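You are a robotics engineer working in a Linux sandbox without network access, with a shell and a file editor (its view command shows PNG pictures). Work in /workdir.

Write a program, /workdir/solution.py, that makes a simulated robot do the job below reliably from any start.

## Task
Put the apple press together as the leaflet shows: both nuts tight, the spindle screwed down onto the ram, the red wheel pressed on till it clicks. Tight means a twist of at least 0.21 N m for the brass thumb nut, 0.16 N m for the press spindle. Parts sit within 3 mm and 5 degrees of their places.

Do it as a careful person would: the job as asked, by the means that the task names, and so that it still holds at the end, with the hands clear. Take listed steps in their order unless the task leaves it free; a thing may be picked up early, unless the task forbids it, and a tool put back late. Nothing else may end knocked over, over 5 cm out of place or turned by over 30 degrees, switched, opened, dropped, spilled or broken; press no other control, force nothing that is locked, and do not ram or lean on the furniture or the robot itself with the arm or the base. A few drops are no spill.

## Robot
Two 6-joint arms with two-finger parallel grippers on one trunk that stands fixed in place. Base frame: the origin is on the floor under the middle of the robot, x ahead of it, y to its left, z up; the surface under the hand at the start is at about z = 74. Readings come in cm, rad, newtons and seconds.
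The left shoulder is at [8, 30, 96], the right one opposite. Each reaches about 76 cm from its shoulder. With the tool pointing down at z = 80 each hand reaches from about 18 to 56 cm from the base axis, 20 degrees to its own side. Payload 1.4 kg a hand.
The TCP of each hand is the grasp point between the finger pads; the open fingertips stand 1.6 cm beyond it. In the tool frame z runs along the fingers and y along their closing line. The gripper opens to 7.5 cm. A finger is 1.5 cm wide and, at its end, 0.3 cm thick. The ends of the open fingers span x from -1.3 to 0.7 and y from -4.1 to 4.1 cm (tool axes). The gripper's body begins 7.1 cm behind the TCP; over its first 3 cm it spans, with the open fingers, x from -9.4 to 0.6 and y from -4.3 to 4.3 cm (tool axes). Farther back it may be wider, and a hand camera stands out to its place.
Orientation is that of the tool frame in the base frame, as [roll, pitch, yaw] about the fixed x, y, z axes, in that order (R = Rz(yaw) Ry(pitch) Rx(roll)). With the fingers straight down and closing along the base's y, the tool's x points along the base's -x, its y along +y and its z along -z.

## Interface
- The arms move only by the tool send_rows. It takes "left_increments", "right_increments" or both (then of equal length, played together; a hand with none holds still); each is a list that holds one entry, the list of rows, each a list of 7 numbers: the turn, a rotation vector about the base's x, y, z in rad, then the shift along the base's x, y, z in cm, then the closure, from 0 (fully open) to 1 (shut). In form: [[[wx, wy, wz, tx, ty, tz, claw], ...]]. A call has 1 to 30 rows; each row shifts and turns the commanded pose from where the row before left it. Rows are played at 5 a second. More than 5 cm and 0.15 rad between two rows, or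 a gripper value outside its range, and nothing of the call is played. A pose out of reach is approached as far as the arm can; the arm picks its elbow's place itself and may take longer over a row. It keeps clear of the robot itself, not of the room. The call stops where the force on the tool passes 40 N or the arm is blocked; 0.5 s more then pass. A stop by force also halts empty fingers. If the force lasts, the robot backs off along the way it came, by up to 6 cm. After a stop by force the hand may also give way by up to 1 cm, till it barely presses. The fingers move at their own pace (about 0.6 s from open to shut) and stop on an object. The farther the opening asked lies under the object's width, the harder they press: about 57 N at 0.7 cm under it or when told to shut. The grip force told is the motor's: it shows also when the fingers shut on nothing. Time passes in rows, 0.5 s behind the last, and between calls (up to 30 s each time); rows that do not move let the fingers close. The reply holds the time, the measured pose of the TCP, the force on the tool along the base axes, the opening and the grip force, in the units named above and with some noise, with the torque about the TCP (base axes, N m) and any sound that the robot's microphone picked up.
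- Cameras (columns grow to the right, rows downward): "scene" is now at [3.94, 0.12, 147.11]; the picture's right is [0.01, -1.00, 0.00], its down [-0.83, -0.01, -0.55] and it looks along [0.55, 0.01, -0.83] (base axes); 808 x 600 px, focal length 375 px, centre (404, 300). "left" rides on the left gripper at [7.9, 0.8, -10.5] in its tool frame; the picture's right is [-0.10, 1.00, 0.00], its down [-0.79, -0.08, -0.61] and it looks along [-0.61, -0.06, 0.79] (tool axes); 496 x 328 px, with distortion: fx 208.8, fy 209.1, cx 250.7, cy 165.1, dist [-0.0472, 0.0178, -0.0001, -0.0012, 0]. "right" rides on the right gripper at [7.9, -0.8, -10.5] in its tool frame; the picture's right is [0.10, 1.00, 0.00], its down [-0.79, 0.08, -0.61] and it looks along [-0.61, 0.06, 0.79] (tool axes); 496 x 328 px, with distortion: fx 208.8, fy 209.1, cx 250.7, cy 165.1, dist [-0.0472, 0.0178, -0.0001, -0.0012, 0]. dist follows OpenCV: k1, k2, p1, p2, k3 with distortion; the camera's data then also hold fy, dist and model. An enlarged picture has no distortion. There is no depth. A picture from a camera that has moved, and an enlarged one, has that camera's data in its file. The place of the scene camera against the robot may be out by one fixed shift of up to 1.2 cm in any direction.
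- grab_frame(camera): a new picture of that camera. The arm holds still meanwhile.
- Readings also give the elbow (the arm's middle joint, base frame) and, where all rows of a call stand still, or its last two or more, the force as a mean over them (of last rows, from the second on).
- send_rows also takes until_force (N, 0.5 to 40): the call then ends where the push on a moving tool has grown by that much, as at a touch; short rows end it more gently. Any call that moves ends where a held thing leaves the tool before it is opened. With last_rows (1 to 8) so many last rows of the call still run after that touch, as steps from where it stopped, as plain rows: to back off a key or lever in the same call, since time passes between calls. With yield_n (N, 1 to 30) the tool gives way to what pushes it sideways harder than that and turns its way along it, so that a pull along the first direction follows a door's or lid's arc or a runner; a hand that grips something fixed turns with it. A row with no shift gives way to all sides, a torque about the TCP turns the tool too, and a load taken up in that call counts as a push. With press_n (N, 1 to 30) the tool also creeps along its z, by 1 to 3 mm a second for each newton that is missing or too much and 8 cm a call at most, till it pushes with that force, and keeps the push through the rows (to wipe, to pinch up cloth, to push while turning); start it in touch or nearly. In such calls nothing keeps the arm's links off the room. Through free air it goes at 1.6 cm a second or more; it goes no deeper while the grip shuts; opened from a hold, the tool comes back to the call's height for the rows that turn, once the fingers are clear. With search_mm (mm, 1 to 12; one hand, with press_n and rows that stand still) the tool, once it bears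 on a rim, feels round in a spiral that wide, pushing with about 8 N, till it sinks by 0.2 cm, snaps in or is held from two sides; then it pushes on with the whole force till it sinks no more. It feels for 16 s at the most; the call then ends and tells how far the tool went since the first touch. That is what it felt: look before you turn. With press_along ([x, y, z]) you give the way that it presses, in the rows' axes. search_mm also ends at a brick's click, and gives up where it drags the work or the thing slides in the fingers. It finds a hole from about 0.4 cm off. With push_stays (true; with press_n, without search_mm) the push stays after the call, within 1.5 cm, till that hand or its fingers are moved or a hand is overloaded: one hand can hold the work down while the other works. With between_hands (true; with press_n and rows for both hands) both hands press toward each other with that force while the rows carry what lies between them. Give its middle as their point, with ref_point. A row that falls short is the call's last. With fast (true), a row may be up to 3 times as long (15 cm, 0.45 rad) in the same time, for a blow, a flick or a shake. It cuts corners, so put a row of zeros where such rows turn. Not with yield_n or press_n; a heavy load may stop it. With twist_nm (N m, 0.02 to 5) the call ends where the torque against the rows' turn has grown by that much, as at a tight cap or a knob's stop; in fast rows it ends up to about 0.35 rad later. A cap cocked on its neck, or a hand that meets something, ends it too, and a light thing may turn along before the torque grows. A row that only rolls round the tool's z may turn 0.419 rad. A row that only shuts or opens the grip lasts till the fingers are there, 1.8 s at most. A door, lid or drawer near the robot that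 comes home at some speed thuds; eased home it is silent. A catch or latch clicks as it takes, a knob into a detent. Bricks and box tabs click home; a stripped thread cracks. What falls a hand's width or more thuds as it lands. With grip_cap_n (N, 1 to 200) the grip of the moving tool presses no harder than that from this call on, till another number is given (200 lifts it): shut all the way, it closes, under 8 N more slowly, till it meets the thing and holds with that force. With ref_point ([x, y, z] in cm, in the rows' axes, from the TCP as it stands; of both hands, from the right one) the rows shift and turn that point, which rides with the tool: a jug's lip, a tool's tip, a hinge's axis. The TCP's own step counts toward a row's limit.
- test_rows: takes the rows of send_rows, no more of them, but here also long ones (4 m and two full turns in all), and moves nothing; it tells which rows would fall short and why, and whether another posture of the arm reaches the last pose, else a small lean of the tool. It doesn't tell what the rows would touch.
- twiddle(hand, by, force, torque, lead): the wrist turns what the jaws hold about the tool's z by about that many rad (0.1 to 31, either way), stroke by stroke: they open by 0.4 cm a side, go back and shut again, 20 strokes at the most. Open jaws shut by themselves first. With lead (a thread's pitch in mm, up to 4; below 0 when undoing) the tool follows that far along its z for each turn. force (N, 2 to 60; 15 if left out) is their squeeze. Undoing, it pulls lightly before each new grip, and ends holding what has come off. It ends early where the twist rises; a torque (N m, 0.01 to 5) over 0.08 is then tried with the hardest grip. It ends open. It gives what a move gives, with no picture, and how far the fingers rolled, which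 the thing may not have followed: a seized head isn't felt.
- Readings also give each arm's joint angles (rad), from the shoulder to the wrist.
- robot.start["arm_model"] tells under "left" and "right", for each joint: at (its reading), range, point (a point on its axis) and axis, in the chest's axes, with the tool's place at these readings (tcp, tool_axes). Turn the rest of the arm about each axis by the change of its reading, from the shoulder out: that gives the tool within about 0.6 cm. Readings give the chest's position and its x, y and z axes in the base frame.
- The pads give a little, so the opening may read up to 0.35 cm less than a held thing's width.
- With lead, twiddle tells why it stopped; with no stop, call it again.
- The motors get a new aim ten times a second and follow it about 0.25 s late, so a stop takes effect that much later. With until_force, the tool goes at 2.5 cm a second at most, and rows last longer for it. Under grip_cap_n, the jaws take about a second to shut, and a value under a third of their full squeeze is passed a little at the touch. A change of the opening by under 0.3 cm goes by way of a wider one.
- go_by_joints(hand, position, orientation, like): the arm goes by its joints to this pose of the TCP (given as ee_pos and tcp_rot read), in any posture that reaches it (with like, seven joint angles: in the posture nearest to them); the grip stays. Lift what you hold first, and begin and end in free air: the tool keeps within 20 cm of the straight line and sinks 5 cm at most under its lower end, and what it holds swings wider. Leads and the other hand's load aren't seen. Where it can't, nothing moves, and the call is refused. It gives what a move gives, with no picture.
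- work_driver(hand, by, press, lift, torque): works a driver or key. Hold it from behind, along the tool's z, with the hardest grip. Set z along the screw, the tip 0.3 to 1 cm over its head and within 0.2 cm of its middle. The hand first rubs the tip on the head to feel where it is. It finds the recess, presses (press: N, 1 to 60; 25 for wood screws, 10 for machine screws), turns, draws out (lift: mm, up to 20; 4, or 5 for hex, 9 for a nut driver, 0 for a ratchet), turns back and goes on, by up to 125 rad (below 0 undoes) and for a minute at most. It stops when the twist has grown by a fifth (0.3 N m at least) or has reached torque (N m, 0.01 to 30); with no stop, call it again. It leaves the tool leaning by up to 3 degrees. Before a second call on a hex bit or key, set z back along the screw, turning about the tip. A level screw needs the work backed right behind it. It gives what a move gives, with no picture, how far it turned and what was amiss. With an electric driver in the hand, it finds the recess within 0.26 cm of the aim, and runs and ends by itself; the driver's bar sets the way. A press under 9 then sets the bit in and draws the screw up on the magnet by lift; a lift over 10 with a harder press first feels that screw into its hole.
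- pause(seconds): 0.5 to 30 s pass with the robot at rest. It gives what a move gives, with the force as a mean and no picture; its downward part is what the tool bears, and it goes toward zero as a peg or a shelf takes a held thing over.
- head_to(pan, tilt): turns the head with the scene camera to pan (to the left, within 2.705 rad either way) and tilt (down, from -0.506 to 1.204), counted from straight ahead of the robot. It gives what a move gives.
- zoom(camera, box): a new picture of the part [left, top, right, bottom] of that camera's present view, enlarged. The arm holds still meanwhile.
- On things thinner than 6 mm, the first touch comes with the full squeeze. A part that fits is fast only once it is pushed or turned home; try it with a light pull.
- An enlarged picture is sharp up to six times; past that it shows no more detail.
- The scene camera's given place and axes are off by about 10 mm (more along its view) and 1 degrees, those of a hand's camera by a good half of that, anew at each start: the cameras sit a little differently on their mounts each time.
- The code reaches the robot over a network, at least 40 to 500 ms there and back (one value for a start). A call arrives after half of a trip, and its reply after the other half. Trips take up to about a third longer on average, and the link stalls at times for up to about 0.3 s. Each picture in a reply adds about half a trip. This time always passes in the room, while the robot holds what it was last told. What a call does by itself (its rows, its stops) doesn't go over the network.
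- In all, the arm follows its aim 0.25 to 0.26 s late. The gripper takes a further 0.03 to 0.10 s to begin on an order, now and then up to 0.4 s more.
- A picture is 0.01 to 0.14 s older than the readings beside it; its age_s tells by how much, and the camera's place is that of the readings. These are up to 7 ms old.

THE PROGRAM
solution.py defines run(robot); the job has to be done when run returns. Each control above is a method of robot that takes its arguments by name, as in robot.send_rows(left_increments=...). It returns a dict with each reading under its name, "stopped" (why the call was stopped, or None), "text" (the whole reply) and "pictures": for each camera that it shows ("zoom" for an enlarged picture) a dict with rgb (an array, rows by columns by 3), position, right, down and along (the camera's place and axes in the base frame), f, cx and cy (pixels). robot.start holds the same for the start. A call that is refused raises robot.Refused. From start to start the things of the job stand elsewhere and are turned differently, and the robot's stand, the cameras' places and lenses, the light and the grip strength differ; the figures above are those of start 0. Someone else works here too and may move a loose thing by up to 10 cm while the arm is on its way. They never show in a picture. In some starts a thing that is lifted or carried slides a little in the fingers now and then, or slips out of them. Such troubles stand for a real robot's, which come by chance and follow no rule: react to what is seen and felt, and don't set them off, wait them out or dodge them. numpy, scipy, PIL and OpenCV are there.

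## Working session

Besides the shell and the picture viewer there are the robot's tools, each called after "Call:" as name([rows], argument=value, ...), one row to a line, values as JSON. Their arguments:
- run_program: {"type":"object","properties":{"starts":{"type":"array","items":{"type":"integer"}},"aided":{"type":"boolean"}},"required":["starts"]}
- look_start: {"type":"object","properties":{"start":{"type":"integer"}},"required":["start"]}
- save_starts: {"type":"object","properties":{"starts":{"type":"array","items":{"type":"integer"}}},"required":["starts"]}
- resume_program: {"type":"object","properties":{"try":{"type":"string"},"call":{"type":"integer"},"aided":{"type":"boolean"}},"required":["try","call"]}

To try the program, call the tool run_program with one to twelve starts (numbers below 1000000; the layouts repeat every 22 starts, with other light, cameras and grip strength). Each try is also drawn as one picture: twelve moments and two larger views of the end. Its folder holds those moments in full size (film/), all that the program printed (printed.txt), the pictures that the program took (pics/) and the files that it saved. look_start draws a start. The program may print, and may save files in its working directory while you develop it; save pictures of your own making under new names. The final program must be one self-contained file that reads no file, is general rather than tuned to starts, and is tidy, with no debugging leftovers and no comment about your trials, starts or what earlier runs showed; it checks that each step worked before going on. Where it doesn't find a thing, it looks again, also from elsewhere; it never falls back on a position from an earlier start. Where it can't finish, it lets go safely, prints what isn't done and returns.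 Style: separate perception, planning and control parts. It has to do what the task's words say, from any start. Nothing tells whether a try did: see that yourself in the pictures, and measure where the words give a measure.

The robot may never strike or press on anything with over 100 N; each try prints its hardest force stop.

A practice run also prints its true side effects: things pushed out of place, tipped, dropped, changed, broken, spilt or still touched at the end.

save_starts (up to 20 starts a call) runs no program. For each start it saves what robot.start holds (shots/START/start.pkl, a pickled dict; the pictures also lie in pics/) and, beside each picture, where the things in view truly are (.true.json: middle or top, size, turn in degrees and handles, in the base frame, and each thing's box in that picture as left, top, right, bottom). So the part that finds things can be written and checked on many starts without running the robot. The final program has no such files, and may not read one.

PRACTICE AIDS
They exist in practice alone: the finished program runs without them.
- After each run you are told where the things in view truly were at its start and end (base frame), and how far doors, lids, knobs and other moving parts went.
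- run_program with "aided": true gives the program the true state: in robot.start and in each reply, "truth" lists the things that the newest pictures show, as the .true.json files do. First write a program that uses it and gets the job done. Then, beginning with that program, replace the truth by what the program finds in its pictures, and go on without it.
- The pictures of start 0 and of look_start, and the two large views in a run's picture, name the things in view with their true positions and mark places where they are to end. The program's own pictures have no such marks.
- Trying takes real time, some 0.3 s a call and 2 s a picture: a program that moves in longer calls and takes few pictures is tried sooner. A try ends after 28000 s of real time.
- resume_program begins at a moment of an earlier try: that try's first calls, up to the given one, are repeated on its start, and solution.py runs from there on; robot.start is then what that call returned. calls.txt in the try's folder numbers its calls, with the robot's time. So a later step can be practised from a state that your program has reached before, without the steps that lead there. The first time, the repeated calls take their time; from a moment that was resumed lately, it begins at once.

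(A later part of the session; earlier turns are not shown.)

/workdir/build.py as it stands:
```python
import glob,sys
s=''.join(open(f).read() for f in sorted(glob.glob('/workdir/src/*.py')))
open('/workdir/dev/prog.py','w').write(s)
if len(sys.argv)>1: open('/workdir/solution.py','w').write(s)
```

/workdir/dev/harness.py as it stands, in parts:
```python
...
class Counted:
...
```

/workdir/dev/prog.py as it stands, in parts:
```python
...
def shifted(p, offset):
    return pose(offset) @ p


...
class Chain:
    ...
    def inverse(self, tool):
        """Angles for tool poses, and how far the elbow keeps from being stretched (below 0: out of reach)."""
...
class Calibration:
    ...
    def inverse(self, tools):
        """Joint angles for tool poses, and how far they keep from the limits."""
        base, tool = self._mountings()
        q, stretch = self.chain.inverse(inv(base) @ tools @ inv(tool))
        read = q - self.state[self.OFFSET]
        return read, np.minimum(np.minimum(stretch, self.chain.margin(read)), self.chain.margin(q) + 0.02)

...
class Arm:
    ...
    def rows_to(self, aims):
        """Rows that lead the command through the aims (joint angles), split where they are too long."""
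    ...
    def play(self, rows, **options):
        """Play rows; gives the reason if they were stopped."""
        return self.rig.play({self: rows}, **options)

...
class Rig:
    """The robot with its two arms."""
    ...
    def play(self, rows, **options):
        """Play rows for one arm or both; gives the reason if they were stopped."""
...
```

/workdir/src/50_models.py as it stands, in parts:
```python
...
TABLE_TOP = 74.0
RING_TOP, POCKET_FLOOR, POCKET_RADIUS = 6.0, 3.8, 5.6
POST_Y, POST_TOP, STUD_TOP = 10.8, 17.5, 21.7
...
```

```bash
cd /workdir; cat src/55_world.py src/60_calibration.py src/70_arm.py
```

```text
# =============================================================================
# The world model
# =============================================================================

class Part(Body):
    """One thing on the table."""

    def __init__(self, kind, where, name=None, cov=None):
        super().__init__(name or kind, SHAPES.get(kind, []), where, cov=cov)
        self.kind = kind
        self.fitted = False


def distances(body, points, limit):
    """Distance from each point to a body; where it is more than limit, only that is certain."""
    solids = BULK.get(body.name, body.solids)
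    local = apply(inv(body.pose), points)
    low, high = np.min([s.low for s in solids], 0), np.max([s.high for s in solids], 0)
    result = np.maximum(low - local, local - high).max(1)
    near = np.flatnonzero(result < limit)
    if len(near):
        result[near] = np.min([solid.distance(local[near]) for solid in solids], 0)
    return result


def clearance(obstacles, points, radii, enough=3.0):
    """The least gap between the obstacles and each set of spheres (points: sets x spheres x 3)."""
    flat = points.reshape(-1, 3)
    radii = np.broadcast_to(radii, points.shape[:-1]).ravel()
    gaps = np.full(len(flat), float(enough))
    floor = flat[:, 2] - radii - enough
    for body in obstacles:
        middle, reach = body.bounds()
        near = np.flatnonzero(floor < middle[2] + reach[2])
        near = near[np.all(np.abs(flat[near, :2] - middle[:2]) < reach[:2] + (radii[near] + enough)[:, None], 1)]
        if len(near):
            gaps[near] = np.minimum(gaps[near], distances(body, flat[near], radii[near] + enough) - radii[near])
    return gaps.reshape(points.shape[:-1]).min(-1)


class World:
    """Everything that is known to stand on the table."""

    def __init__(self):
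        self.table = Part("table", pose(Z * TABLE_TOP))
        self.parts = []
        self.screens = []

    def all(self, kind):
        return [part for part in self.parts if part.kind == kind]

    def one(self, kind):
        return next(iter(self.all(kind)), None)

    def obstacles(self, *except_for):
        """The bodies that stand still, that is, are in no hand."""
        return [body for body in [self.table] + self.screens + self.parts if body.parent is None and body not in except_for]


# =============================================================================
# Calibration: from the motors' readings to the true pose of a tool
# =============================================================================

class Calibration:
    """A Kalman filter over an arm's errors, fed with what its hand camera sees.

    Its state holds the joints' offsets, their sag under load and their play,
    an error of the base and of the tool, and a rest that fades as the arm moves.
    """

    OFFSET, SAG, PLAY, BASE, TOOL, REST = (slice(k, k + 6) for k in range(0, 36, 6))
    REST_COV = spread(0.15, 0.08)

    def __init__(self, chain):
        self.chain = chain
        self.state = np.zeros(36)
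        self.state[self.PLAY] = -DEG * np.array([0.16, 0.05, 0.05, 0.06, 0.07, 0.04])
        joints = DEG * np.array([2, 2, 2, 3, 3, 3, 0, 0.05, 0.08, 0.4, 0.4, 0, 0.07, 0.04, 0.04, 0.05, 0.05, 0.03])
        self.cov = block_diag(np.diag(joints ** 2), spread((0.5, 0.5, 0), 1.3), spread(0.5, 0.2), self.REST_COV)
        self.usual_load = self.load(np.array([0, 0.4, 1.5, 0.6, 0, 0]))

    def load(self, q):
        """Torque of the arm's own weight at each joint, in N m."""
        points, r = self.chain.frames(q)
        axes = np.array([Z, r[1][:, 1], r[2][:, 1], r[3][:, 1], -r[4][:, 0], r[5][:, 2]])
        centres = np.array([points[0], (points[1] + points[2]) / 2, (points[2] + points[3]) / 2,
                            points[3] + r[3] @ (-3, 0, 5), points[4] + 2 * r[4][:, 2], points[5] + 8 * r[5][:, 2]])
        weights = np.outer([0, 0.137, 0.098, 0.044, 0.039, 0.069], -Z)
        return np.array([axes[j] @ np.cross(centres[j:] - points[j], weights[j:]).sum(0) for j in range(6)])

    def _mountings(self):
        base, tool = self.state[self.BASE], self.state[self.TOOL]
        return shifted(turned(np.eye(4), base[:3], self.chain.origin), base[3:]), stepped(np.eye(4), tool)

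    def forward(self, q):
        """Tool poses at joint angles, without the small errors that depend on load and motion."""
        base, tool = self._mountings()
        return base @ self.chain.forward(q + self.state[self.OFFSET]) @ tool

    def inverse(self, tools):
        """Joint angles for tool poses, and how far they keep from the limits."""
        base, tool = self._mountings()
        q, stretch = self.chain.inverse(inv(base) @ tools @ inv(tool))
        read = q - self.state[self.OFFSET]
        return read, np.minimum(np.minimum(stretch, self.chain.margin(read)), self.chain.margin(q) + 0.02)

    def links(self, q):
        """Shoulder, elbow, wrist and flange, and the rotation of the wrist's link."""
        points, r = self.chain.frames(q + self.state[self.OFFSET])
        return [apply(self._mountings()[0], p) for p in points[1:5]], r[3]

    def angles(self, read, slack):
        """The angles behind the joints' play; slack tells on which side of it each motor lies."""
        return read + self.state[self.PLAY] * slack

    def tool(self, read, slack):
        q = self.angles(read, slack) + self.state[self.SAG] * (self.load(read) - self.usual_load)
        return stepped(self.forward(q), self.state[self.REST])

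    def _slopes(self, read, slack):
        joints = self.chain.jacobian(read + self.state[self.OFFSET])
        tool = self.forward(read)
        base = np.eye(6)
        base[3:, :3] = np.cross(np.eye(3), tool[:3, 3] - self.chain.origin).T
        return np.hstack([joints, joints * (self.load(read) - self.usual_load), joints * slack, base,
                          block_diag(tool[:3, :3], tool[:3, :3]), np.eye(6)])

    def doubt(self, read, slack):
        slopes = self._slopes(read, slack)
        return slopes @ self.cov @ slopes.T

    def fade(self, share):
        """Forget a share of the rest."""
        keep = np.ones(36)
        keep[self.REST] = np.sqrt(1 - share)
        self.state *= keep
        self.cov *= np.outer(keep, keep)
        self.cov[self.REST, self.REST] += share * self.REST_COV

    def learn(self, read, slack, seen, seen_cov):
        """Take in a tool pose that was fitted with this filter's doubt as its prior."""
        slopes, prior = self._slopes(read, slack), self.doubt(read, slack)
        gain = self.cov @ slopes.T @ np.linalg.inv(prior)
        for _ in range(2):
            self.state += gain @ step_between(self.tool(read, slack), seen)
        self.cov -= gain @ (prior - seen_cov) @ gain.T
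        self.cov = (self.cov + self.cov.T) / 2


# =============================================================================
# Control of the arms
# =============================================================================

FULL_WIDTH = 7.5


def camera_pose(picture):
    u, _, vt = np.linalg.svd(np.column_stack([picture["right"], picture["down"], picture["along"]]))
    return pose(picture["position"], u @ vt)


def line_between(a, b, shift=1.0, turn=0.08, about=None):
    """Poses from a (left out) to b, with a point of the tool on a straight line."""
    pivot = pose(np.zeros(3) if about is None else about)
    step = step_between(a @ pivot, b @ pivot)
    count = int(np.ceil(max(np.linalg.norm(step[:3]) / turn, np.linalg.norm(step[3:]) / shift, 1e-6)))
    return np.array([stepped(a @ pivot, step * (k + 1) / count) @ inv(pivot) for k in range(count)])


class Arm:
    """One arm: its readings, the estimate of where its hand truly is, and its moves."""

    ROW_TURN, ROW_SHIFT = 0.145, 4.8

    def __init__(self, rig, name, start):
        self.rig, self.name, self.side = rig, name, 1 if name == "left" else -1
        self.chain = Chain(start["arm_model"][name], np.array(start["chest position"]))
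        self.calibration = Calibration(self.chain)
        self.hand = Body(name + " hand", palm_solids(self.side))
        self.fingers = [Body("finger", finger_solids(sign), parent=self.hand) for sign in (-1, 1)]
        self.carriages = [Body("carriage", carriage_solids(sign, sign == self.side), parent=finger)
                          for sign, finger in zip((-1, 1), self.fingers)]
        self.command = self.read_pose(start)
        self.mount = inv(self.command) @ camera_pose(start["pictures"][name])
        self.lens = {key: start["pictures"][name][key] for key in ("f", "cx", "cy")}
        self.camera = Body("camera", [], self.mount, self.hand, spread(0.7, 0.7))
        self.friction = DEG * np.array([0.42, 0.9, 0.62, 0.5, 0.42, 0.4])
        self.claw, self.held = 0.0, None
        self.read, self.slack = self.chain.inverse(self.command)[0], np.zeros(6)
        self.take(start)

    # -- state ----------------------------------------------------------------

    def read_pose(self, reply):
        return pose(reply[self.name + "_ee_pos"], Rotation.from_euler("xyz", reply[self.name + "_tcp_rot"]).as_matrix())

    def take(self, reply):
        self.width, self.squeeze = float(reply[self.name + "_width"]), float(reply[self.name + "_gripper_force"])
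        self.force, self.torque = np.array(reply[self.name + "_ft_force"]), np.array(reply[self.name + "_wrist_torque"])
        for sign, finger in zip((-1, 1), self.fingers):
            finger.local = pose(Y * sign * self.width / 2)
        self.take_pose(self.read_pose(reply))

    def take_pose(self, reading):
        read = self.chain.inverse(reading)[0]
        moved = np.linalg.norm(step_between(self.chain.forward(self.read), reading) * (10, 10, 10, 1, 1, 1))
        if moved > 0.05:
            self.calibration.fade(min(0.12 + moved / 12, 1))
            self.slack = np.clip(self.slack + (read - self.read) / (0.17 * DEG), -1, 1)
        lead = self.chain.inverse(self.command)[0] - read
        self.slack = np.where(np.abs(lead) > 0.25 * DEG, np.sign(lead), self.slack)
        self.reading, self.read = reading, read
        self.estimate()

    def estimate(self):
        self.hand.local = self.calibration.tool(self.read, self.slack)
        self.hand.cov = self.calibration.doubt(self.read, self.slack)

    @property
    def pose(self):
        return self.hand.pose

    @property
    def q(self):
        return self.calibration.angles(self.read, self.slack)

    @property
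    def bodies(self):
        return [self.hand] + self.fingers + self.carriages

    def angles_for(self, poses):
        """Joint angles for poses near the present one, with all that is known of the errors here."""
        return self.calibration.inverse(poses)[0] - self.calibration.inverse(self.pose)[0] + self.q

    # -- moves ----------------------------------------------------------------

    def rows_to(self, aims):
        """Rows that lead the command through the aims (joint angles), split where they are too long."""
        rows, command = [], self.command
        for aim in aims:
            start = self.chain.inverse(command)[0]
            for count in itertools.count(1):
                poses = [command, *self.chain.forward(np.linspace(start, aim, count + 1)[1:])]
                steps = np.array([step_between(a, b) for a, b in zip(poses, poses[1:])])
                if np.linalg.norm(steps[:, :3], axis=1).max() < self.ROW_TURN \
                        and np.linalg.norm(steps[:, 3:], axis=1).max() < self.ROW_SHIFT:
                    break
            rows += [[*step, self.claw] for step in steps]
            command = poses[-1]
        return rows

    def with_lead(self, path):
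        """Aims that run ahead of a path by as much as the joints' friction holds them back."""
        lead = np.clip(self.chain.inverse(self.command)[0] - self.q, -self.friction, self.friction)
        aims = []
        for before, after in zip([self.q, *path], path):
            lead = np.clip(lead + (after - before) * self.friction / (0.05 * DEG), -self.friction, self.friction)
            aims.append(after + lead)
        return aims

    def play(self, rows, **options):
        """Play rows; gives the reason if they were stopped."""
        return self.rig.play({self: rows}, **options)

    def follow(self, path, **options):
        return self.play(self.rows_to(self.with_lead(path)), **options)

    def trace(self, poses, **options):
        return self.follow(self.angles_for(np.array(poses)), **options)

    def slide_to(self, target, shift=1.0, turn=0.08, **options):
        return self.trace(line_between(self.pose, target, shift, turn), **options)

    def slide(self, offset, shift=1.0, **options):
        return self.slide_to(shifted(self.pose, offset), shift, **options)

    def miss(self, target, point):
        return np.linalg.norm(apply(target, point) - apply(self.pose, point))

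    def settle(self, target, point=(0, 0, 0), within=0.08, tries=4):
        """Work a point of the tool to its place against the joints' friction, by the readings alone."""
        for _ in range(tries):
            turn = np.linalg.norm(step_between(self.pose, target)[:3])
            if self.miss(target, point) < within and turn < 0.7 * DEG + 5 * DEG * within:
                return True
            change = self.angles_for(target) - self.q
            if np.abs(change).max() < 0.6 * DEG:
                change = self._least_change(target, point)
            lead = self.chain.inverse(self.command)[0] - self.q
            way = np.sign(change)
            ahead = way * np.clip(way * lead, 0.85 * self.friction, 1.6 * self.friction)
            aim = self.q + np.where(np.abs(change) > 0.02 * DEG, change + ahead, lead)
            if self.play(self.rows_to([aim])):
                return False
        return self.miss(target, point) < 2 * within

    def _least_change(self, target, point):
        """A small correction that is made mostly with the wrist, whose joints move most finely."""
        slopes = self.chain.jacobian(self.q)
        slopes[3:] += np.cross(slopes[:3].T, self.pose[:3, :3] @ point).T
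        error = step_between(self.pose @ pose(point), target @ pose(point))
        weights = np.array([1 / (0.6 * DEG)] * 3 + [1 / 0.02] * 3)
        ease = DEG * np.array([0.12, 0.08, 0.25, 0.4, 0.4, 0.3])
        a = slopes * weights[:, None] * ease
        return ease * np.linalg.solve(a.T @ a + np.eye(6), a.T @ (error * weights))

    def set_width(self, width, **options):
        self.claw = float(np.clip(1 - width / FULL_WIDTH, 0, 1))
        return self.play([[0] * 6 + [self.claw]], **options)


class Rig:
    """The robot with its two arms."""

    def __init__(self, robot):
        self.robot = robot
        self.arms = self.left, self.right = [Arm(self, name, robot.start) for name in ("left", "right")]
        self.text = ""

    def other(self, arm):
        return self.right if arm is self.left else self.left

    def take(self, reply):
        self.text = reply["text"]
        for arm in self.arms:
            arm.take(reply)

    def play(self, rows, **options):
        """Play rows for one arm or both; gives the reason if they were stopped."""
        length = max(len(own) for own in rows.values())
        for first in range(0, length, 30):
            batch = {}
            for arm, own in rows.items():
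                own = (own + [[0] * 6 + [arm.claw]] * length)[first:min(first + 30, length)]
                batch[arm.name + "_increments"] = [[[float(value) for value in row] for row in own]]
                for row in own:
                    arm.command = stepped(arm.command, np.array(row[:6]))
            reply = self.robot.send_rows(**batch, **options)
            if reply["stopped"]:
                for arm in rows:
                    arm.command = arm.read_pose(reply)
            self.take(reply)
            if reply["stopped"]:
                return reply["stopped"]
        return None
```

```bash
cd /workdir; cat src/75_sight.py src/80_routes.py; for f in harness e1 e2 e3; do echo "#### $f"; cat dev/$f.py; done; cat ov.py mont.py
```

```text
# =============================================================================
# Perception: looking with the hand cameras
# =============================================================================

def frame_round(pixels, size, least):
    """A box of the picture's proportions that holds the pixels and is at least so high."""
    low, high = np.clip(pixels.min(0), 0, size), np.clip(pixels.max(0), 0, size)
    half = min(max(np.max((high - low) / size), least / size[1]), 1) * size / 2
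    middle = np.clip((low + high) / 2, half, size - half)
    return [float(value) for value in (*(middle - half), *(middle + half))]


def corners_of(body):
    middle, reach = body.bounds()
    return middle + reach * np.array(list(itertools.product((-1, 1), repeat=3)))


class Sight:
    """Takes pictures and fits the world model to them."""

    HAND_SIZE = np.array([496.0, 328.0])

    def __init__(self, rig, world):
        self.rig, self.world = rig, world

    def bodies(self):
        return [self.world.table] + self.world.parts + [body for arm in self.rig.arms for body in arm.bodies]

    def hand_view(self, arm, points=None, border=1.0):
        """A picture of a hand camera, enlarged on some points with a border in cm."""
        frame = [0.0, 0.0, *self.HAND_SIZE]
        if points is not None:
            seen = apply(inv(arm.camera.pose), points)
            depth = np.maximum(seen[:, 2:], 3)
            pixels = [(seen[:, :2] + sign * border) * arm.lens["f"] / depth + (arm.lens["cx"], arm.lens["cy"]) for sign in (-1, 1)]
            frame = frame_round(np.vstack(pixels), self.HAND_SIZE, 80)
        picture = self.rig.robot.zoom(camera=arm.name, box=[float(value) for value in frame])["pictures"]["zoom"]
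        reading = camera_pose(picture) @ inv(arm.mount)
        if np.linalg.norm(reading[:3, 3] - arm.reading[:3, 3]) > 0.07:
            arm.take_pose(reading)
        return View(picture, arm.camera)

    def fit_mount(self, arm):
        """Find where the camera truly sits on the hand, from the outlines of the fingers."""
        tips = [apply(finger.pose, [(0.7, 0, 1.5), (0.9, 0, -4)]) for finger in arm.fingers]
        view = self.hand_view(arm, np.vstack(tips), 1.5)
        fit = Fit([view], arm.fingers, self.bodies(), [arm.camera], passes=4)
        good = min(fit.support.values()) > 0.5
        if good:
            arm.camera.cov = fit.covariance(arm.camera) + spread(0.15, 0.03)
        else:
            fit.undo()
        return good

    def fix(self, arm, views, landmarks, loose=(), needed=0.45):
        """Fit the hand's pose and the loose things to the views; keeps the result only if the pictures bear it out."""
        targets = list(landmarks) + list(loose)
        free = ([arm.hand] if landmarks else []) + list(loose)
        fit = Fit(views, targets, self.bodies(), free)
        fit.good = all(fit.support[body] > needed and fit.seen[body] > 12 for body in loose) \
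            and (not landmarks or any(fit.support[body] > needed and fit.seen[body] > 30 for body in landmarks))
        if not fit.good:
            fit.undo()
            return fit
        for body in loose:
            body.cov = fit.covariance(body) + spread(0.1, 0.02)
        if landmarks:
            arm.calibration.learn(arm.read, arm.slack, arm.pose, fit.covariance(arm.hand))
            arm.estimate()
        return fit


# =============================================================================
# Planning: clearances and routes
# =============================================================================

LEVERS = np.array([60, 60, 45, 30, 24, 16])


def carry(poses, points):
    """Points of a frame at each of many poses."""
    return np.einsum("nij,pj->npi", poses[:, :3, :3], points) + poses[:, None, :3, 3]


def link_spheres(arm, qs):
    """Centres and radii of spheres round an arm's links."""
    (shoulder, elbow, wrist, flange), rotation = arm.calibration.links(qs)
    motor = -4.0 * rotation[..., 0]
    centres = [flange, flange + motor, wrist, wrist + motor] + [wrist + (elbow - wrist) * k for k in (0.25, 0.5, 0.75, 1)] \
        + [elbow + (shoulder - elbow) * k for k in (0.3, 0.6)]
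    return np.stack(centres, -2), np.array([4, 4, 4.2, 4.2, 4.5, 5.5, 6.5, 7, 6, 6])


def hand_spheres(arm, qs):
    """A few coarse spheres round a gripper."""
    points = np.array([(-0.5, 0, -0.5), (-4, 0, -7), (-4.4, 0, -13), CAMERA_BOX * (1, arm.side, 1), (3, 0, -12)])
    return carry(arm.calibration.forward(qs), points), np.array([4.5, 7.5, 4, 2.5, 3])


class Space:
    """What an arm, with what it holds, has to keep clear of."""

    WIDE = 3.0

    def __init__(self, arm, obstacles, width, load=None, other=None):
        self.arm, self.obstacles = arm, obstacles
        self.outline = gripper_outline(arm.side, round(width, 1))
        if load is not None:
            self.outline += load
        self.other = None
        if other is not None:
            spheres = [link_spheres(other, other.q[None]), hand_spheres(other, other.q[None])]
            self.other = np.vstack([s[0][0] for s in spheres]), np.concatenate([s[1] for s in spheres])

    def gaps(self, qs):
        """The clearance at each set of joint angles."""
        arm = self.arm
        tools = arm.calibration.forward(qs)
        links, radii = link_spheres(arm, qs)
        gaps = np.minimum(clearance(self.obstacles, carry(tools, self.outline.points), self.outline.radii, self.WIDE),
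                          clearance(self.obstacles, links, radii, self.WIDE))
        camera = carry(tools, (CAMERA_BOX * (1, arm.side, 1))[None])
        gaps = np.minimum(gaps, 3 * (np.linalg.norm(links[:, 4:] - camera, axis=-1) - (5, 5.5, 6, 6, 6, 6)).min(1))
        if self.other is not None:
            hand, hand_radii = hand_spheres(arm, qs)
            centres, radii = np.concatenate([links, hand], 1), np.concatenate([radii, hand_radii])
            apart = np.linalg.norm(centres[:, :, None] - self.other[0], axis=-1) - radii[:, None] - self.other[1]
            gaps = np.minimum(gaps, apart.min((1, 2)))
        return gaps

    def route(self, start, goal):
        """Joint angles along a clear way, closer together where it is narrow; None if none is found."""
        ends = self.gaps(np.array([start, goal]))
        best, best_want = None, np.inf
        for number, vias in enumerate(self._detours(start, goal)):
            path = self._densify([start, *vias, goal])
            travel = np.cumsum(np.append(0, np.abs(np.diff(path, axis=0) * LEVERS).max(1)))
            away = np.array([travel, travel[-1] - travel])
            needed = np.minimum((ends[:, None] + 0.05 * np.maximum(away - 12, 0)).min(0) - 0.2, 0.7)
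            liked = np.minimum((ends[:, None] + 0.15 * away).min(0) - 0.25, 2.2)
            if np.any(self.gaps(path[2::4]) < needed[2::4]):
                continue
            gaps = self.gaps(path)
            want = np.max(liked - gaps)
            if np.all(gaps >= needed) and want < best_want:
                best, best_want = self._pace(path, gaps), want
            if best_want <= 0.05 * number:
                break
        return best

    def _detours(self, start, goal):
        calibration = self.arm.calibration
        yield []
        ends = calibration.forward(np.array([start, goal]))
        for rises in ((0, 5), (5, 0), (5, 5), (0, 11), (11, 0), (5, 11), (11, 5), (11, 11), (18, 11), (11, 18), (20, 20)):
            vias = [self._lifted(q, tool, rise) for q, tool, rise in zip((start, goal), ends, rises) if rise]
            yield vias
        random = np.random.default_rng(1)
        for _ in range(60):
            back = [shifted(tool, Z * random.uniform(0, 10) - tool[:3, 2] * random.uniform(0, 8)) for tool in ends]
            vias, margins = calibration.inverse(np.array(back))
            vias = [via if margin > 0 else q for via, margin, q in zip(vias, margins, (start, goal))]
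            middle = (vias[0] + vias[1]) / 2 + random.normal((0, -0.3, -0.1, 0, 0, 0), 0.25)
            yield [vias[0], np.clip(middle, self.arm.chain.low + 0.1, self.arm.chain.high - 0.1), vias[1]]

    def _lifted(self, q, tool, rise):
        lifted, margin = self.arm.calibration.inverse(shifted(tool, Z * rise))
        return lifted if margin > 0.02 else q - np.array([0, rise / 50, 0, 0, 0, 0])

    @staticmethod
    def _densify(corners):
        path = [corners[0]]
        for a, b in zip(corners, corners[1:]):
            path += list(np.linspace(a, b, int(np.abs((b - a) * LEVERS).max() / 1.2) + 2)[1:])

    @staticmethod
    def _pace(path, gaps):
        near = np.array([gaps[max(k - 3, 0):k + 4].min() for k in range(len(path))])
        kept, k = [], 0
        while k < len(path) - 1:
            k = min(k + (4 if near[k:k + 5].min() > 2.9 else 2 if near[k] > 1.2 else 1), len(path) - 1)
            kept.append(path[k])
        return kept
#### harness
import sys,pickle,os,time,importlib
sys.path.insert(0,'/workdir/dev');sys.path.insert(0,'/workdir')
import prog
from prog import *
from mont import mont
np.set_printoptions(precision=2,suppress=True,linewidth=170)
class Counted:
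    def __init__(s,robot,n=0): s.r=robot;s.n=n;s.start=robot.start;s.Refused=robot.Refused;s.last=robot.start
    def __getattr__(s,k):
        if k.startswith('__') or k in('r','n'): raise AttributeError(k)
        f=getattr(s.r,k)
        def g(**kw):
            s.n+=1;r=f(**kw);s.last=r;return r
        return g
    def __reduce__(s): return (int,(s.n,))
def save(obj,name): pickle.dump(obj,open(name+'.pkl','wb'));print('checkpoint',name,'call',obj.rig.robot.n)
def load(path,robot):
    o=pickle.load(open(path,'rb'));o.rig.robot=Counted(robot,o.rig.robot);return o
def draw(view,targets,bodies,scale=1,spacing=4):
    im=(255*view.image[...,::-1]**.7).astype('uint8')
    im=cv2.resize(im,None,fx=scale,fy=scale,interpolation=cv2.INTER_CUBIC)
    if not targets: return im
    e=Edges(view,targets,bodies,spacing)
    if len(e.pixels)==0: return im
    o,w=e.search(view,4,2); ok=((np.abs(o)<1.5)&(w>.12)).any(1)
    for p,k in zip(e.pixels,ok):
        q=(p+.5)*scale-.5
        cv2.circle(im,(int(round(q[0]*16)),int(round(q[1]*16))),8,(0,255,0) if k else (255,0,255),-1,cv2.LINE_AA,4)
    return im
NP=[0]
def snap(view,targets,bodies,tag=''):
    im=draw(view,targets,bodies,1,7);cv2.putText(im,'%d %s'%(NP[0],tag),(3,14),0,.45,(0,255,255),1);cv2.imwrite('ov_%03d.jpg'%NP[0],im);NP[0]+=1
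def tool(p,az,tilt,roll=0): return pose(p,rot(Z*az*DEG)@rot(Y*(np.pi-tilt*DEG))@rot(Z*roll*DEG))
def truth_world():
    cl,D,_,locs=pickle.load(open('/workdir/dev/cam1.pkl','rb'))
    w=World();kinds=['stave']*12+['black hoop','flanged hoop','ram','beam','rack','press','nut','nut','wheel','block','spindle']
    w.parts=[Part(k,l,cov=spread(1,.15)) for k,l in zip(kinds,locs)]
    w.screens=[Body('leaflet',[box(ROOM,(18,40),(-20,20),(0,27))],w.one('press').pose)]
    return w,cl
def sstep(a,b):
    s=step_between(a,b);return 'turn %s shift %s'%((s[:3]/DEG).round(1),s[3:].round(2))
#### e1
from harness import *
class J: pass
def go(j,arm,T,width=None):
    q,m=arm.calibration.inverse(T) if np.ndim(T)==2 else (np.array(T),1)
    assert m>0,(q,m)
    load=part_outline(arm.held.kind).moved(arm.held.local) if arm.held else None
    sp=Space(arm,j.world.obstacles(),arm.width if width is None else max(width,arm.width),load,j.rig.other(arm))
    t=time.time();path=sp.route(arm.q,q);assert path is not None
    if width is not None: arm.claw=1-width/7.5
    s=arm.follow(path)
    if s: print('STOP',s)
def fix(j,arm,pts,land,loose=(),tag='',border=1.):
    v=j.sight.hand_view(arm,pts,border);T=arm.pose;old=[b.local for b in loose]
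    f=j.sight.fix(arm,[v],land,loose)
    print(NP[0],tag,'good' if f.good else 'BAD',[(b.name,round(f.support[b],2),f.seen[b]) for b in list(land)[:2]+list(loose)],'hand',sstep(T,arm.pose),[sstep(o,b.local) for o,b in zip(old,loose)])
    snap(v,list(land)+list(loose),j.sight.bodies(),tag);return f
def setup(robot):
    j=J();j.rig=Rig(Counted(robot));j.world,j.cam=truth_world();j.sight=Sight(j.rig,j.world)
    W=j.world;pr=W.one('press')
    for arm in j.rig.arms:
        arm.slide(Z*8,3);go(j,arm,[arm.side*1.3,0,1.3,1.2,0,0])
    for arm in j.rig.arms:
        go(j,arm,tool((30,arm.side*52,86),0,-12))
        for w in (7.5,3):
            arm.set_width(w);print('mount',j.sight.fit_mount(arm),sstep(arm.mount,arm.camera.local))
        for p,az,t,r in [((44,10,101),-30,50,0),((50,14,100),-60,35,0),((42,-2,101),0,50,20),((48,8,99),-45,60,-50)]:
            go(j,arm,tool((p[0],p[1]*arm.side,p[2]),az*arm.side,t,r*arm.side));fix(j,arm,corners_of(pr),[pr],tag='cal')
        print(arm.calibration.state[:6]/DEG,arm.calibration.state[21:24])
        go(j,arm,[arm.side*1.3,0,1.3,1.2,0,0])
    return j
def run(robot):
    j=setup(robot);save(j,'setup')
#### e2
from e1 import *
PINCH=np.array([0,0,.7])
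def pinch(point,closing,approach):
    y,z=unit(closing),unit(approach);R=np.column_stack([np.cross(y,z),y,z]);return pose(np.asarray(point)-R@PINCH,R)
def stave_grasps():
    for ax,w in ((X,1.),(Y,2.4)):
        for sg in(1,-1):
            for th in range(-60,61,10):
                for d in (.7,1.2,2,3,5):
                    yield dict(T=pinch((0,0,10-d),sg*ax,rot(ax*th*DEG)@-Z),w=w,th=th,d=d,sg=sg)
def pocket(pr,k): return pr.pose@upright(0,0,0,k*30*DEG)@pose((POCKET_RADIUS,0,POCKET_FLOOR))
def options(j,arm,st,k):
    W=j.world;pr=W.one('press');G=list(stave_grasps());out=[]
    for flip in (0,np.pi):
        goal=pocket(pr,k)@upright(0,0,0,flip)
        for w in (1.,2.4):
            g=[x for x in G if x['w']==w];T=np.array([x['T'] for x in g])
            q1,m1=arm.calibration.inverse(st.pose@T);q2,m2=arm.calibration.inverse(goal@T);m3=arm.calibration.inverse(shifted(goal,Z*5)@T)[1]
            ok=np.flatnonzero(np.minimum(np.minimum(m1,m2),m3)>.06)
            if not len(ok): continue
            sp=Space(arm,W.obstacles(st),w+.9);c1=sp.gaps(q1[ok]);c2=Space(arm,W.obstacles(st),w+.5).gaps(q2[ok])
            for i,a,b in zip(ok,c1,c2):
                if min(a,b)>.15: out.append(dict(g[i],flip=flip,c1=round(a,2),c2=round(b,2),m=round(min(m1[i],m2[i],m3[i]),2),goal=goal))
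    return out
def state(arm,tag=''): print('  ',tag,'tcp',arm.pose[:3,3],'lag',sstep(arm.reading,arm.command),'F',arm.force,'w %.2f g %.1f'%(arm.width,arm.squeeze),('foot',inv(arm.ref)[:3,:3]@(arm.held.position-arm.ref[:3,3])) if arm.held and hasattr(arm,'ref') else '')
def pick(j,arm,st,g,land):
    opening=g['w']+1.0
    T=st.pose@g['T'];go(j,arm,shifted(T,Z*3.5),opening)
    st.cov=spread((1.5,1.5,2),(.15,.15,.03))
    fix(j,arm,corners_of(st),land,[st],'pre',3)
    T=st.pose@g['T'];arm.slide_to(shifted(T,Z*(g['d']+1.2)));fix(j,arm,corners_of(st),land,[st],'near',2)
    T=st.pose@g['T'];arm.settle(shifted(T,Z*(g['d']+1.2)),PINCH,.1);arm.slide_to(T,.8);print('miss',arm.miss(T,PINCH));arm.settle(T,PINCH,.08);print('miss',arm.miss(T,PINCH))
    fix(j,arm,corners_of(st),land,[st],'at',2);print('true miss',sstep(arm.pose,st.pose@g['T']))
    arm.set_width(0);state(arm,'shut');st.attach(arm.hand);arm.held=st
    print(arm.slide(Z*4,.8));state(arm,'lifted');st.cov=spread(2.5,.25)
    fix(j,arm,corners_of(st),[],[st],'held');print('in hand vs plan',sstep(inv(g['T']),st.local))
def hover(j,arm,st,goal,h,tag='hover'):
    pr=j.world.one('press');arm.ref=goal
    st.cov=spread(.7,.05)
    f=fix(j,arm,np.vstack([corners_of(st),apply(goal,[(0,0,2.2)])]),[pr],[st],tag,2.5);state(arm,tag)
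def run(robot):
    j=load('/workdir/runs/008_start0/setup.pkl',robot);W=j.world;arm=j.rig.left;pr=W.one('press');S=W.all('stave')
    for n,k in ((0,1),(1,2),(2,3)):
        st=S[n];o=options(j,arm,st,k);o.sort(key=lambda g:-(min(g['c1'],g['c2'],.6)+min(g['m'],.3)*2+(g['w']==1)*.3+.05*g['d']));g=o[0];print({k:v for k,v in g.items() if k not in('T','goal')},len(o))
        pick(j,arm,st,g,[W.one('rack')]+[s for s in S if s is not st and s.position[1]>15])
        goal=g['goal'];go(j,arm,shifted(goal,Z*4)@inv(st.local));hover(j,arm,st,goal,4)
        for i in range(3):
            T=shifted(goal,Z*2.6)@inv(st.local);foot=st.local[:3,3]
            if i==0: arm.slide_to(T)
            print(arm.settle(T,foot,.05),arm.miss(T,foot));hover(j,arm,st,goal,2.6)
        save(j,'hover%d'%k)
        s=arm.play([[0]*6+[1]]*3,press_n=8,press_along=[0,0,-1],search_mm=4);print(s,j.rig.text);state(arm,'searched')
        st.cov=spread(3,.3);hover(j,arm,st,goal,0,'after');print(sstep(goal,st.pose))
        arm.set_width(g['w']+.8);st.attach(None);arm.held=None;state(arm,'open');arm.slide(Z*4);state(arm,'up')
        st.cov=spread(2,.5);fix(j,arm,corners_of(st),[pr],[st],'left',2);print(sstep(goal,st.pose))
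if __name__=='__main__':
    j=pickle.load(open('/workdir/runs/008_start0/setup.pkl','rb'));S=j.world.all('stave')
    for k in range(12):
        t=time.time();o=options(j,j.rig.left,S[8],k);print(k,len(o),'%.2f s'%(time.time()-t),sorted({(g['w'],g['th']) for g in o}))
#### e3
from e2 import *
def run(robot):
    j=load('/workdir/runs/008_start0/setup.pkl',robot);W=j.world;pr=W.one('press');out=[]
    arm=j.rig.left;T=tool((51,1,81.8),-35,30)
    go(j,arm,shifted(T,Z*2),0);fix(j,arm,corners_of(pr),[pr],tag='a');arm.slide_to(T,.5);arm.play([[0,0,0,0,0,-.5,1]]*5)
    q0=arm.chain.inverse(arm.command)[0]
    def rec(tag):
        r=j.rig.robot.last;F=np.array(r['left_mean force']);e=arm.chain.inverse(arm.command)[0]-arm.read
        print(tag,'q',(arm.read-q0)/DEG,'e',e/DEG,'F',F,'M',arm.torque,'tau',arm.chain.jacobian(arm.read).T@np.r_[arm.torque,F/100])
    hold=[[0]*6+[1]]*5
    arm.play(hold);rec('base')
    for k,a in ((3,3),(2,1),(1,1.5),(0,.7),(4,2),(5,2)):
        for s in (1,0,-1,0):
            q=q0.copy();q[k]+=s*a*DEG;arm.play(arm.rows_to([q])+hold);rec('j%d %+.1f'%(k,s*a))
import sys,glob,cv2
from mont import mont
d=sorted(glob.glob('/workdir/runs/%03d_*'%int(sys.argv[1])))[0] if sys.argv[1]!='last' else sorted(glob.glob('/workdir/runs/*'))[-1]
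fs=sorted(glob.glob(d+'/ov_*.jpg'))
if len(sys.argv)>2:
    ids=[]
    for a in sys.argv[2:]:
        if ':' in a: lo,hi=a.split(':');ids+=list(range(len(fs)))[int(lo or 0):int(hi) if hi else None]
        else: ids.append(int(a))
    fs=[fs[i] for i in ids]
ims=[cv2.imread(f) for f in fs];ims=[cv2.resize(i,(437,324),interpolation=cv2.INTER_AREA) if i.shape[0]>400 and len(ims)>4 else i for i in ims]
mont(ims,'/workdir/v/a.png',3 if len(ims)>4 else 2)
import sys, cv2, numpy as np
def mont(files,out,cols=2,crop=None,scale=1.0,label=True):
    ims=[]
    for f in files:
        im=cv2.imread(f) if isinstance(f,str) else f.copy()
        if crop: im=im[crop[1]:crop[3],crop[0]:crop[2]]
        if scale!=1: im=cv2.resize(im,None,fx=scale,fy=scale,interpolation=cv2.INTER_CUBIC if scale>1 else cv2.INTER_AREA)
        im=np.ascontiguousarray(im)
        if label and isinstance(f,str): cv2.putText(im,'/'.join(f.split('/')[-3:]).replace('/pics','').replace('.png',''),(3,14),0,0.45,(0,255,255),1)
        ims.append(im)
    h=max(i.shape[0] for i in ims); w=max(i.shape[1] for i in ims)
    rows=(len(ims)+cols-1)//cols
    M=np.zeros((h*rows,w*cols,3),np.uint8)
    for k,i in enumerate(ims):
        M[k//cols*h:k//cols*h+i.shape[0],k%cols*w:k%cols*w+i.shape[1]]=i
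    cv2.imwrite(out,M)
if __name__=='__main__':
    mont(sys.argv[4:],sys.argv[1],int(sys.argv[2]),scale=float(sys.argv[3]))
```

```bash
cd /workdir; cat runs/012_start0/printed.txt | cut -c1-260; ls shots/0 shots/0/pics; ls start0 start0/pics
```

```text
0 a good [('press', 0.93, 570)] hand turn [0.1 0.  0. ] shift [ 0.08  0.08 -0.11] []
base q [ 0.06 -3.01 -2.19  4.35  0.1   0.24] e [-0.06  3.01  2.19 -4.35 -0.1  -0.24] F [-0.52  0.92 12.16] M [ 0.18  0.31 -0.02] tau [ 0.23 -5.82 -3.35 -0.6   0.03  0.01]
j3 +3.0 q [ 0.02 -3.47 -1.23  3.45  0.07  0.21] e [-0.02  3.47  1.23 -0.45 -0.07 -0.21] F [-2.56  1.85 10.06] M [0.05 0.09 0.  ] tau [ 0.05 -4.68 -2.21 -0.17 -0.01 -0.01]
j3 +0.0 q [ 0.05 -3.48 -1.19  3.24  0.11  0.23] e [-0.05  3.48  1.19 -3.24 -0.11 -0.23] F [-1.7   1.51 12.11] M [ 0.18  0.23 -0.04] tau [ 0.12 -5.68 -2.99 -0.39  0.02  0.05]
j3 -3.0 q [ 0.13 -3.44 -1.28  3.3   0.1   0.25] e [-0.13  3.44  1.28 -6.3  -0.1  -0.25] F [-5.23  3.65 12.17] M [ 0.23  0.27 -0.01] tau [ 0.04 -5.1  -1.63  0.58  0.02  0.03]
j3 +0.0 q [ 0.08 -3.47 -1.18  3.22  0.12  0.21] e [-0.08  3.47  1.18 -3.22 -0.12 -0.21] F [-1.49  1.05 12.02] M [0.2  0.28 0.  ] tau [ 0.02 -5.64 -3.05 -0.43 -0.01 -0.  ]
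j2 +1.0 q [ 0.12 -3.6  -0.82  2.88  0.02  0.19] e [-0.12  3.6   1.82 -2.88 -0.02 -0.19] F [-0.01  0.1  12.89] M [0.23 0.25 0.04] tau [ 0.08 -6.33 -3.91 -0.92  0.05 -0.01]
j2 +0.0 q [ 0.05 -3.56 -0.97  3.1   0.11  0.23] e [-0.05  3.56  0.97 -3.1  -0.11 -0.23] F [-9.38  6.55 10.39] M [ 0.04  0.12 -0.02] tau [ 0.06 -3.71  0.36  1.66 -0.04 -0.  ]
j2 -1.0 q [ 0.06 -3.44 -1.3   3.44  0.11  0.24] e [-0.06  3.44  0.3  -3.44 -0.11 -0.24] F [-8.31  5.86  9.26] M [ 0.09  0.09 -0.03] tau [ 0.07 -3.3   0.32  1.49  0.01  0.04]
j2 +0.0 q [ 0.07 -3.4  -1.32  3.42  0.1   0.24] e [-0.07  3.4   1.32 -3.42 -0.1  -0.24] F [-1.24  1.31 11.95] M [ 0.21  0.27 -0.03] tau [ 0.18 -5.61 -3.05 -0.43  0.05  0.05]
j1 +1.5 q [ 0.1  -3.3  -1.24  3.29  0.03  0.27] e [-0.1   4.8   1.24 -3.29 -0.03 -0.27] F [-9.48  6.68 14.05] M [0.08 0.11 0.  ] tau [ 0.11 -5.56 -0.77  1.36  0.01  0.  ]
j1 +0.0 q [ 0.02 -3.49 -1.15  3.29  0.19  0.2 ] e [-0.02  3.49  1.15 -3.29 -0.19 -0.2 ] F [-4.65  4.24 10.82] M [ 0.07  0.2  -0.02] tau [ 0.46 -4.56 -1.37  0.54  0.08  0.02]
j1 -1.5 q [ 0.11 -3.55 -1.35  3.48  0.05  0.33] e [-0.11  2.05  1.35 -3.48 -0.05 -0.33] F [-0.33  0.82  8.25] M [0.11 0.21 0.01] tau [ 0.28 -3.94 -2.26 -0.41  0.05 -0.01]
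j1 +0.0 q [ 0.07 -3.47 -1.2   3.25  0.07  0.3 ] e [-0.07  3.47  1.2  -3.25 -0.07 -0.3 ] F [-0.94  0.97 12.59] M [ 0.23  0.26 -0.02] tau [ 0.13 -6.   -3.4  -0.6   0.05  0.04]
j0 +0.7 q [ 0.43 -3.51 -1.03  3.12 -0.06  0.31] e [ 0.27  3.51  1.03 -3.12  0.06 -0.31] F [-5.68  3.11 11.39] M [ 0.15  0.15 -0.02] tau [-0.33 -4.82 -1.49  0.53 -0.1   0.01]
j0 +0.0 q [ 0.06 -3.5  -1.11  3.19  0.06  0.14] e [-0.06  3.5   1.11 -3.19 -0.06 -0.14] F [-3.97  3.14 11.52] M [0.12 0.21 0.01] tau [ 0.21 -5.04 -1.95  0.24  0.03 -0.01]
j0 -0.7 q [-0.18 -3.49 -1.17  3.24  0.51  0.23] e [-0.52  3.49  1.17 -3.24 -0.51 -0.23] F [-5.76  5.17 10.63] M [ 0.08  0.14 -0.05] tau [ 0.5  -4.31 -0.9   0.83  0.12  0.08]
j0 +0.0 q [-0.03 -3.49 -1.16  3.24  0.53  0.21] e [ 0.03  3.49  1.16 -3.24 -0.53 -0.21] F [-4.86  3.91 11.04] M [ 0.14  0.13 -0.02] tau [ 0.26 -4.7  -1.47  0.49  0.1   0.06]
j4 +2.0 q [ 0.03 -3.46 -1.27  3.42  0.82  0.21] e [-0.03  3.46  1.27 -3.42  1.18 -0.21] F [-2.47  1.75 11.46] M [ 0.11  0.31 -0.08] tau [-0.04 -5.21 -2.5  -0.12 -0.1   0.02]
j4 +0.0 q [-0.02 -3.52 -1.06  3.16  0.61  0.17] e [ 0.02  3.52  1.06 -3.16 -0.61 -0.17] F [-7.19  5.03 11.12] M [0.1  0.05 0.02] tau [ 0.1  -4.48 -0.76  0.97  0.07  0.02]
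j4 -2.0 q [ 0.06 -3.49 -1.12  3.18 -0.15  0.19] e [-0.06  3.49  1.12 -3.18 -1.85 -0.19] F [-5.83  4.34 11.02] M [0.17 0.08 0.09] tau [ 0.26 -4.57 -1.15  0.7   0.15 -0.02]
j4 +0.0 q [ 0.02 -3.5  -1.09  3.17  0.13  0.2 ] e [-0.02  3.5   1.09 -3.17 -0.13 -0.2 ] F [-5.13  4.29 11.28] M [0.1  0.19 0.  ] tau [ 0.36 -4.73 -1.38  0.59  0.07  0.01]
j5 +2.0 q [ 0.03 -3.46 -1.2   3.24  0.07  1.3 ] e [-0.03  3.46  1.2  -3.24 -0.07  0.7 ] F [-4.49  3.15 11.14] M [0.1  0.25 0.05] tau [ 0.1  -4.77 -1.66  0.4  -0.02 -0.08]
j5 +0.0 q [-0.01 -3.45 -1.18  3.22  0.26  0.52] e [ 0.01  3.45  1.18 -3.22 -0.26 -0.52] F [-6.41  4.69 10.76] M [ 0.06  0.12 -0.07] tau [ 0.08 -4.37 -0.88  0.85 -0.02  0.06]
j5 -2.0 q [ 0.13 -3.5  -1.09  3.09  0.21 -0.84] e [-0.13  3.5   1.09 -3.09 -0.21 -1.16] F [-4.44  3.36 10.95] M [ 0.21  0.16 -0.03] tau [ 0.13 -4.68 -1.59  0.41  0.08  0.08]
j5 +0.0 q [ 0.08 -3.45 -1.21  3.23  0.26 -0.41] e [-0.08  3.45  1.21 -3.23 -0.26  0.41] F [-5.1   3.65 11.28] M [0.14 0.2  0.04] tau [ 0.13 -4.76 -1.48  0.54  0.03 -0.03]
shots/0:
pics
start.pkl

shots/0/pics:
000_left.json
000_left.png
000_left.true.json
000_right.json
000_right.png
000_right.true.json
000_scene.json
000_scene.png
000_scene.true.json
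start0:
pics

start0/pics:
000_left.json
000_left.png
000_right.json
000_right.png
000_scene.json
000_scene.png
```

View /workdir/start0/pics/000_scene.png

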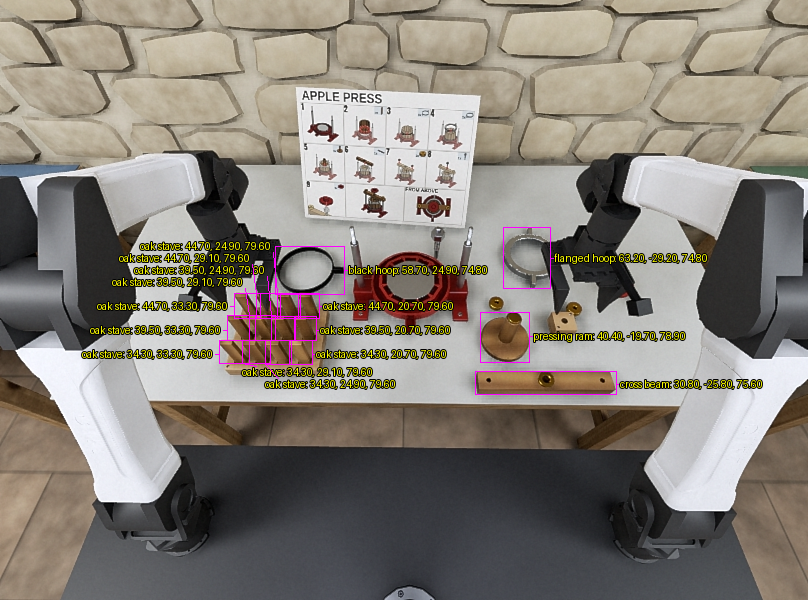

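```bash
cd /workdir; ls runs/002_start0/pics runs/003_start0/pics | head -80; ls v
```

```text
runs/002_start0/pics:
000_left.json
000_left.png
000_right.json
000_right.png
000_scene.json
000_scene.png
001_zoom.json
001_zoom.png
002_zoom.json
002_zoom.png
003_zoom.json
003_zoom.png
004_zoom.json
004_zoom.png
005_zoom.json
005_zoom.png
006_zoom.json
006_zoom.png
007_zoom.json
007_zoom.png
008_zoom.json
008_zoom.png
009_zoom.json
009_zoom.png
010_zoom.json
010_zoom.png
011_zoom.json
011_zoom.png
012_zoom.json
012_zoom.png
013_zoom.json
013_zoom.png
015_zoom.json
015_zoom.png

runs/003_start0/pics:
000_left.json
000_left.png
000_right.json
000_right.png
000_scene.json
000_scene.png
054_left.json
054_left.png
055_zoom.json
055_zoom.png
056_zoom.json
056_zoom.png
057_scene.json
057_scene.png
a.png
b.png
c.png
```

```bash
cd /workdir; python3 mont.py v/a.png 4 0.45 runs/002_start0/pics/0{01,02,03,04,05,06,07,08,09,10,11,12}_zoom.png; python3 -c "
import cv2;print(cv2.imread('v/a.png').shape)"
```

```text
(810, 1456, 3)
```

View /workdir/v/a.png

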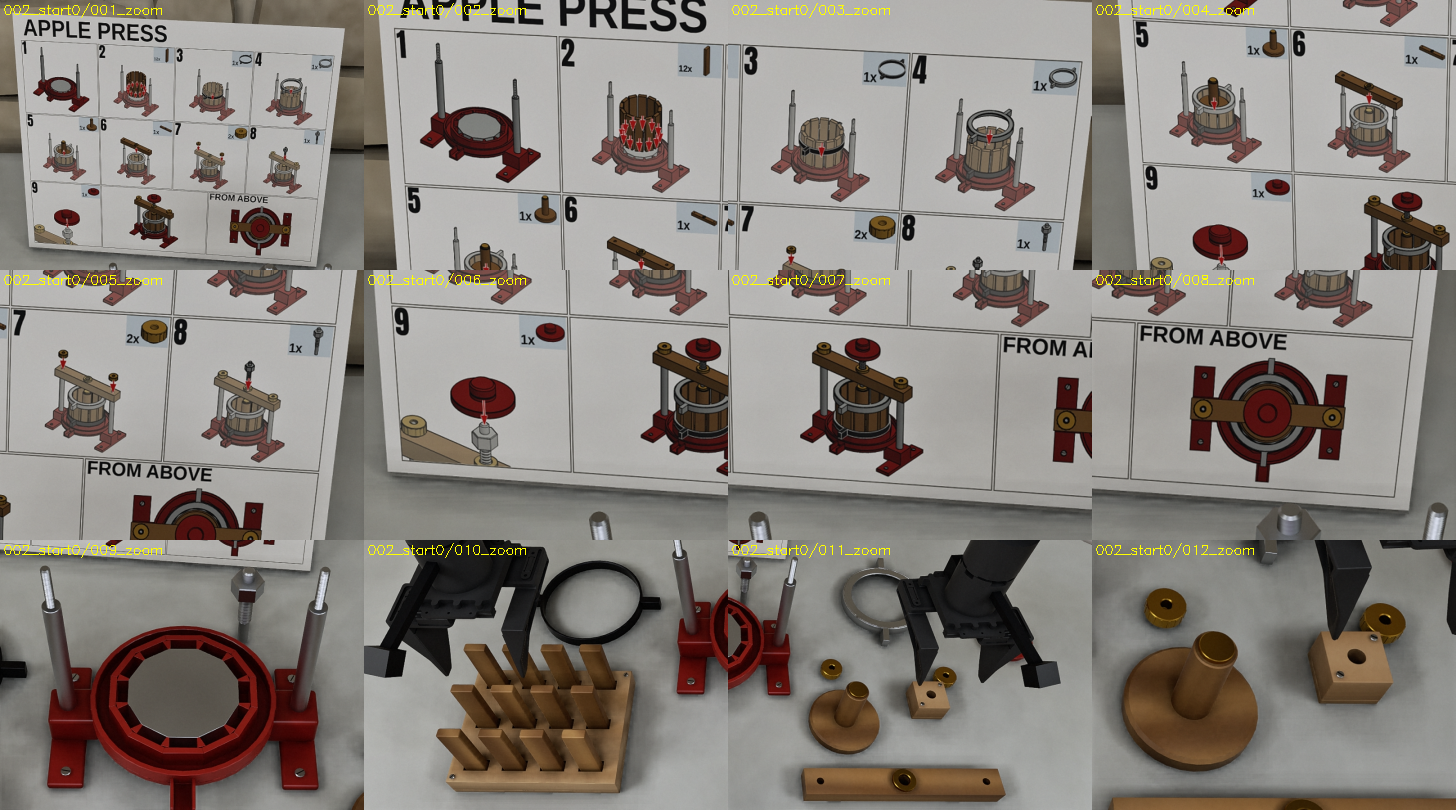

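```bash
cd /workdir; sed -i 's/RING_TOP, POCKET_FLOOR, POCKET_RADIUS = 6.0, 3.8, 5.6/RING_TOP, POCKET_FLOOR, POCKET_RADIUS = 6.0, 4.0, 5.6/' src/50_models.py; python3 build.py
cat > dev/e4.py <<'E'
from harness import *
def run(robot):
    rig=Rig(Counted(robot))
    rows={}
    for arm in rig.arms:
        up=arm.chain.inverse(shifted(arm.command,Z*9))[0]
        rows[arm]=arm.rows_to([up,np.array([arm.side*1.3,0,1.3,1.2,0,0])])
    print(rig.play(rows))
    r=robot.head_to(pan=0,tilt=0.95)
    robot.zoom(camera='scene',box=[0,0,808,600])
    for j in range(2):
        for i in range(3):
            robot.zoom(camera='scene',box=[i*808/3,80+j*200,(i+1)*808/3,80+(j+1)*200])
    robot.head_to(pan=0,tilt=-0.4)
E
cat > solution.py <<'E'
import sys
sys.path.insert(0,'/workdir/dev')
from e4 import run
E
```

```text
(no output)
```

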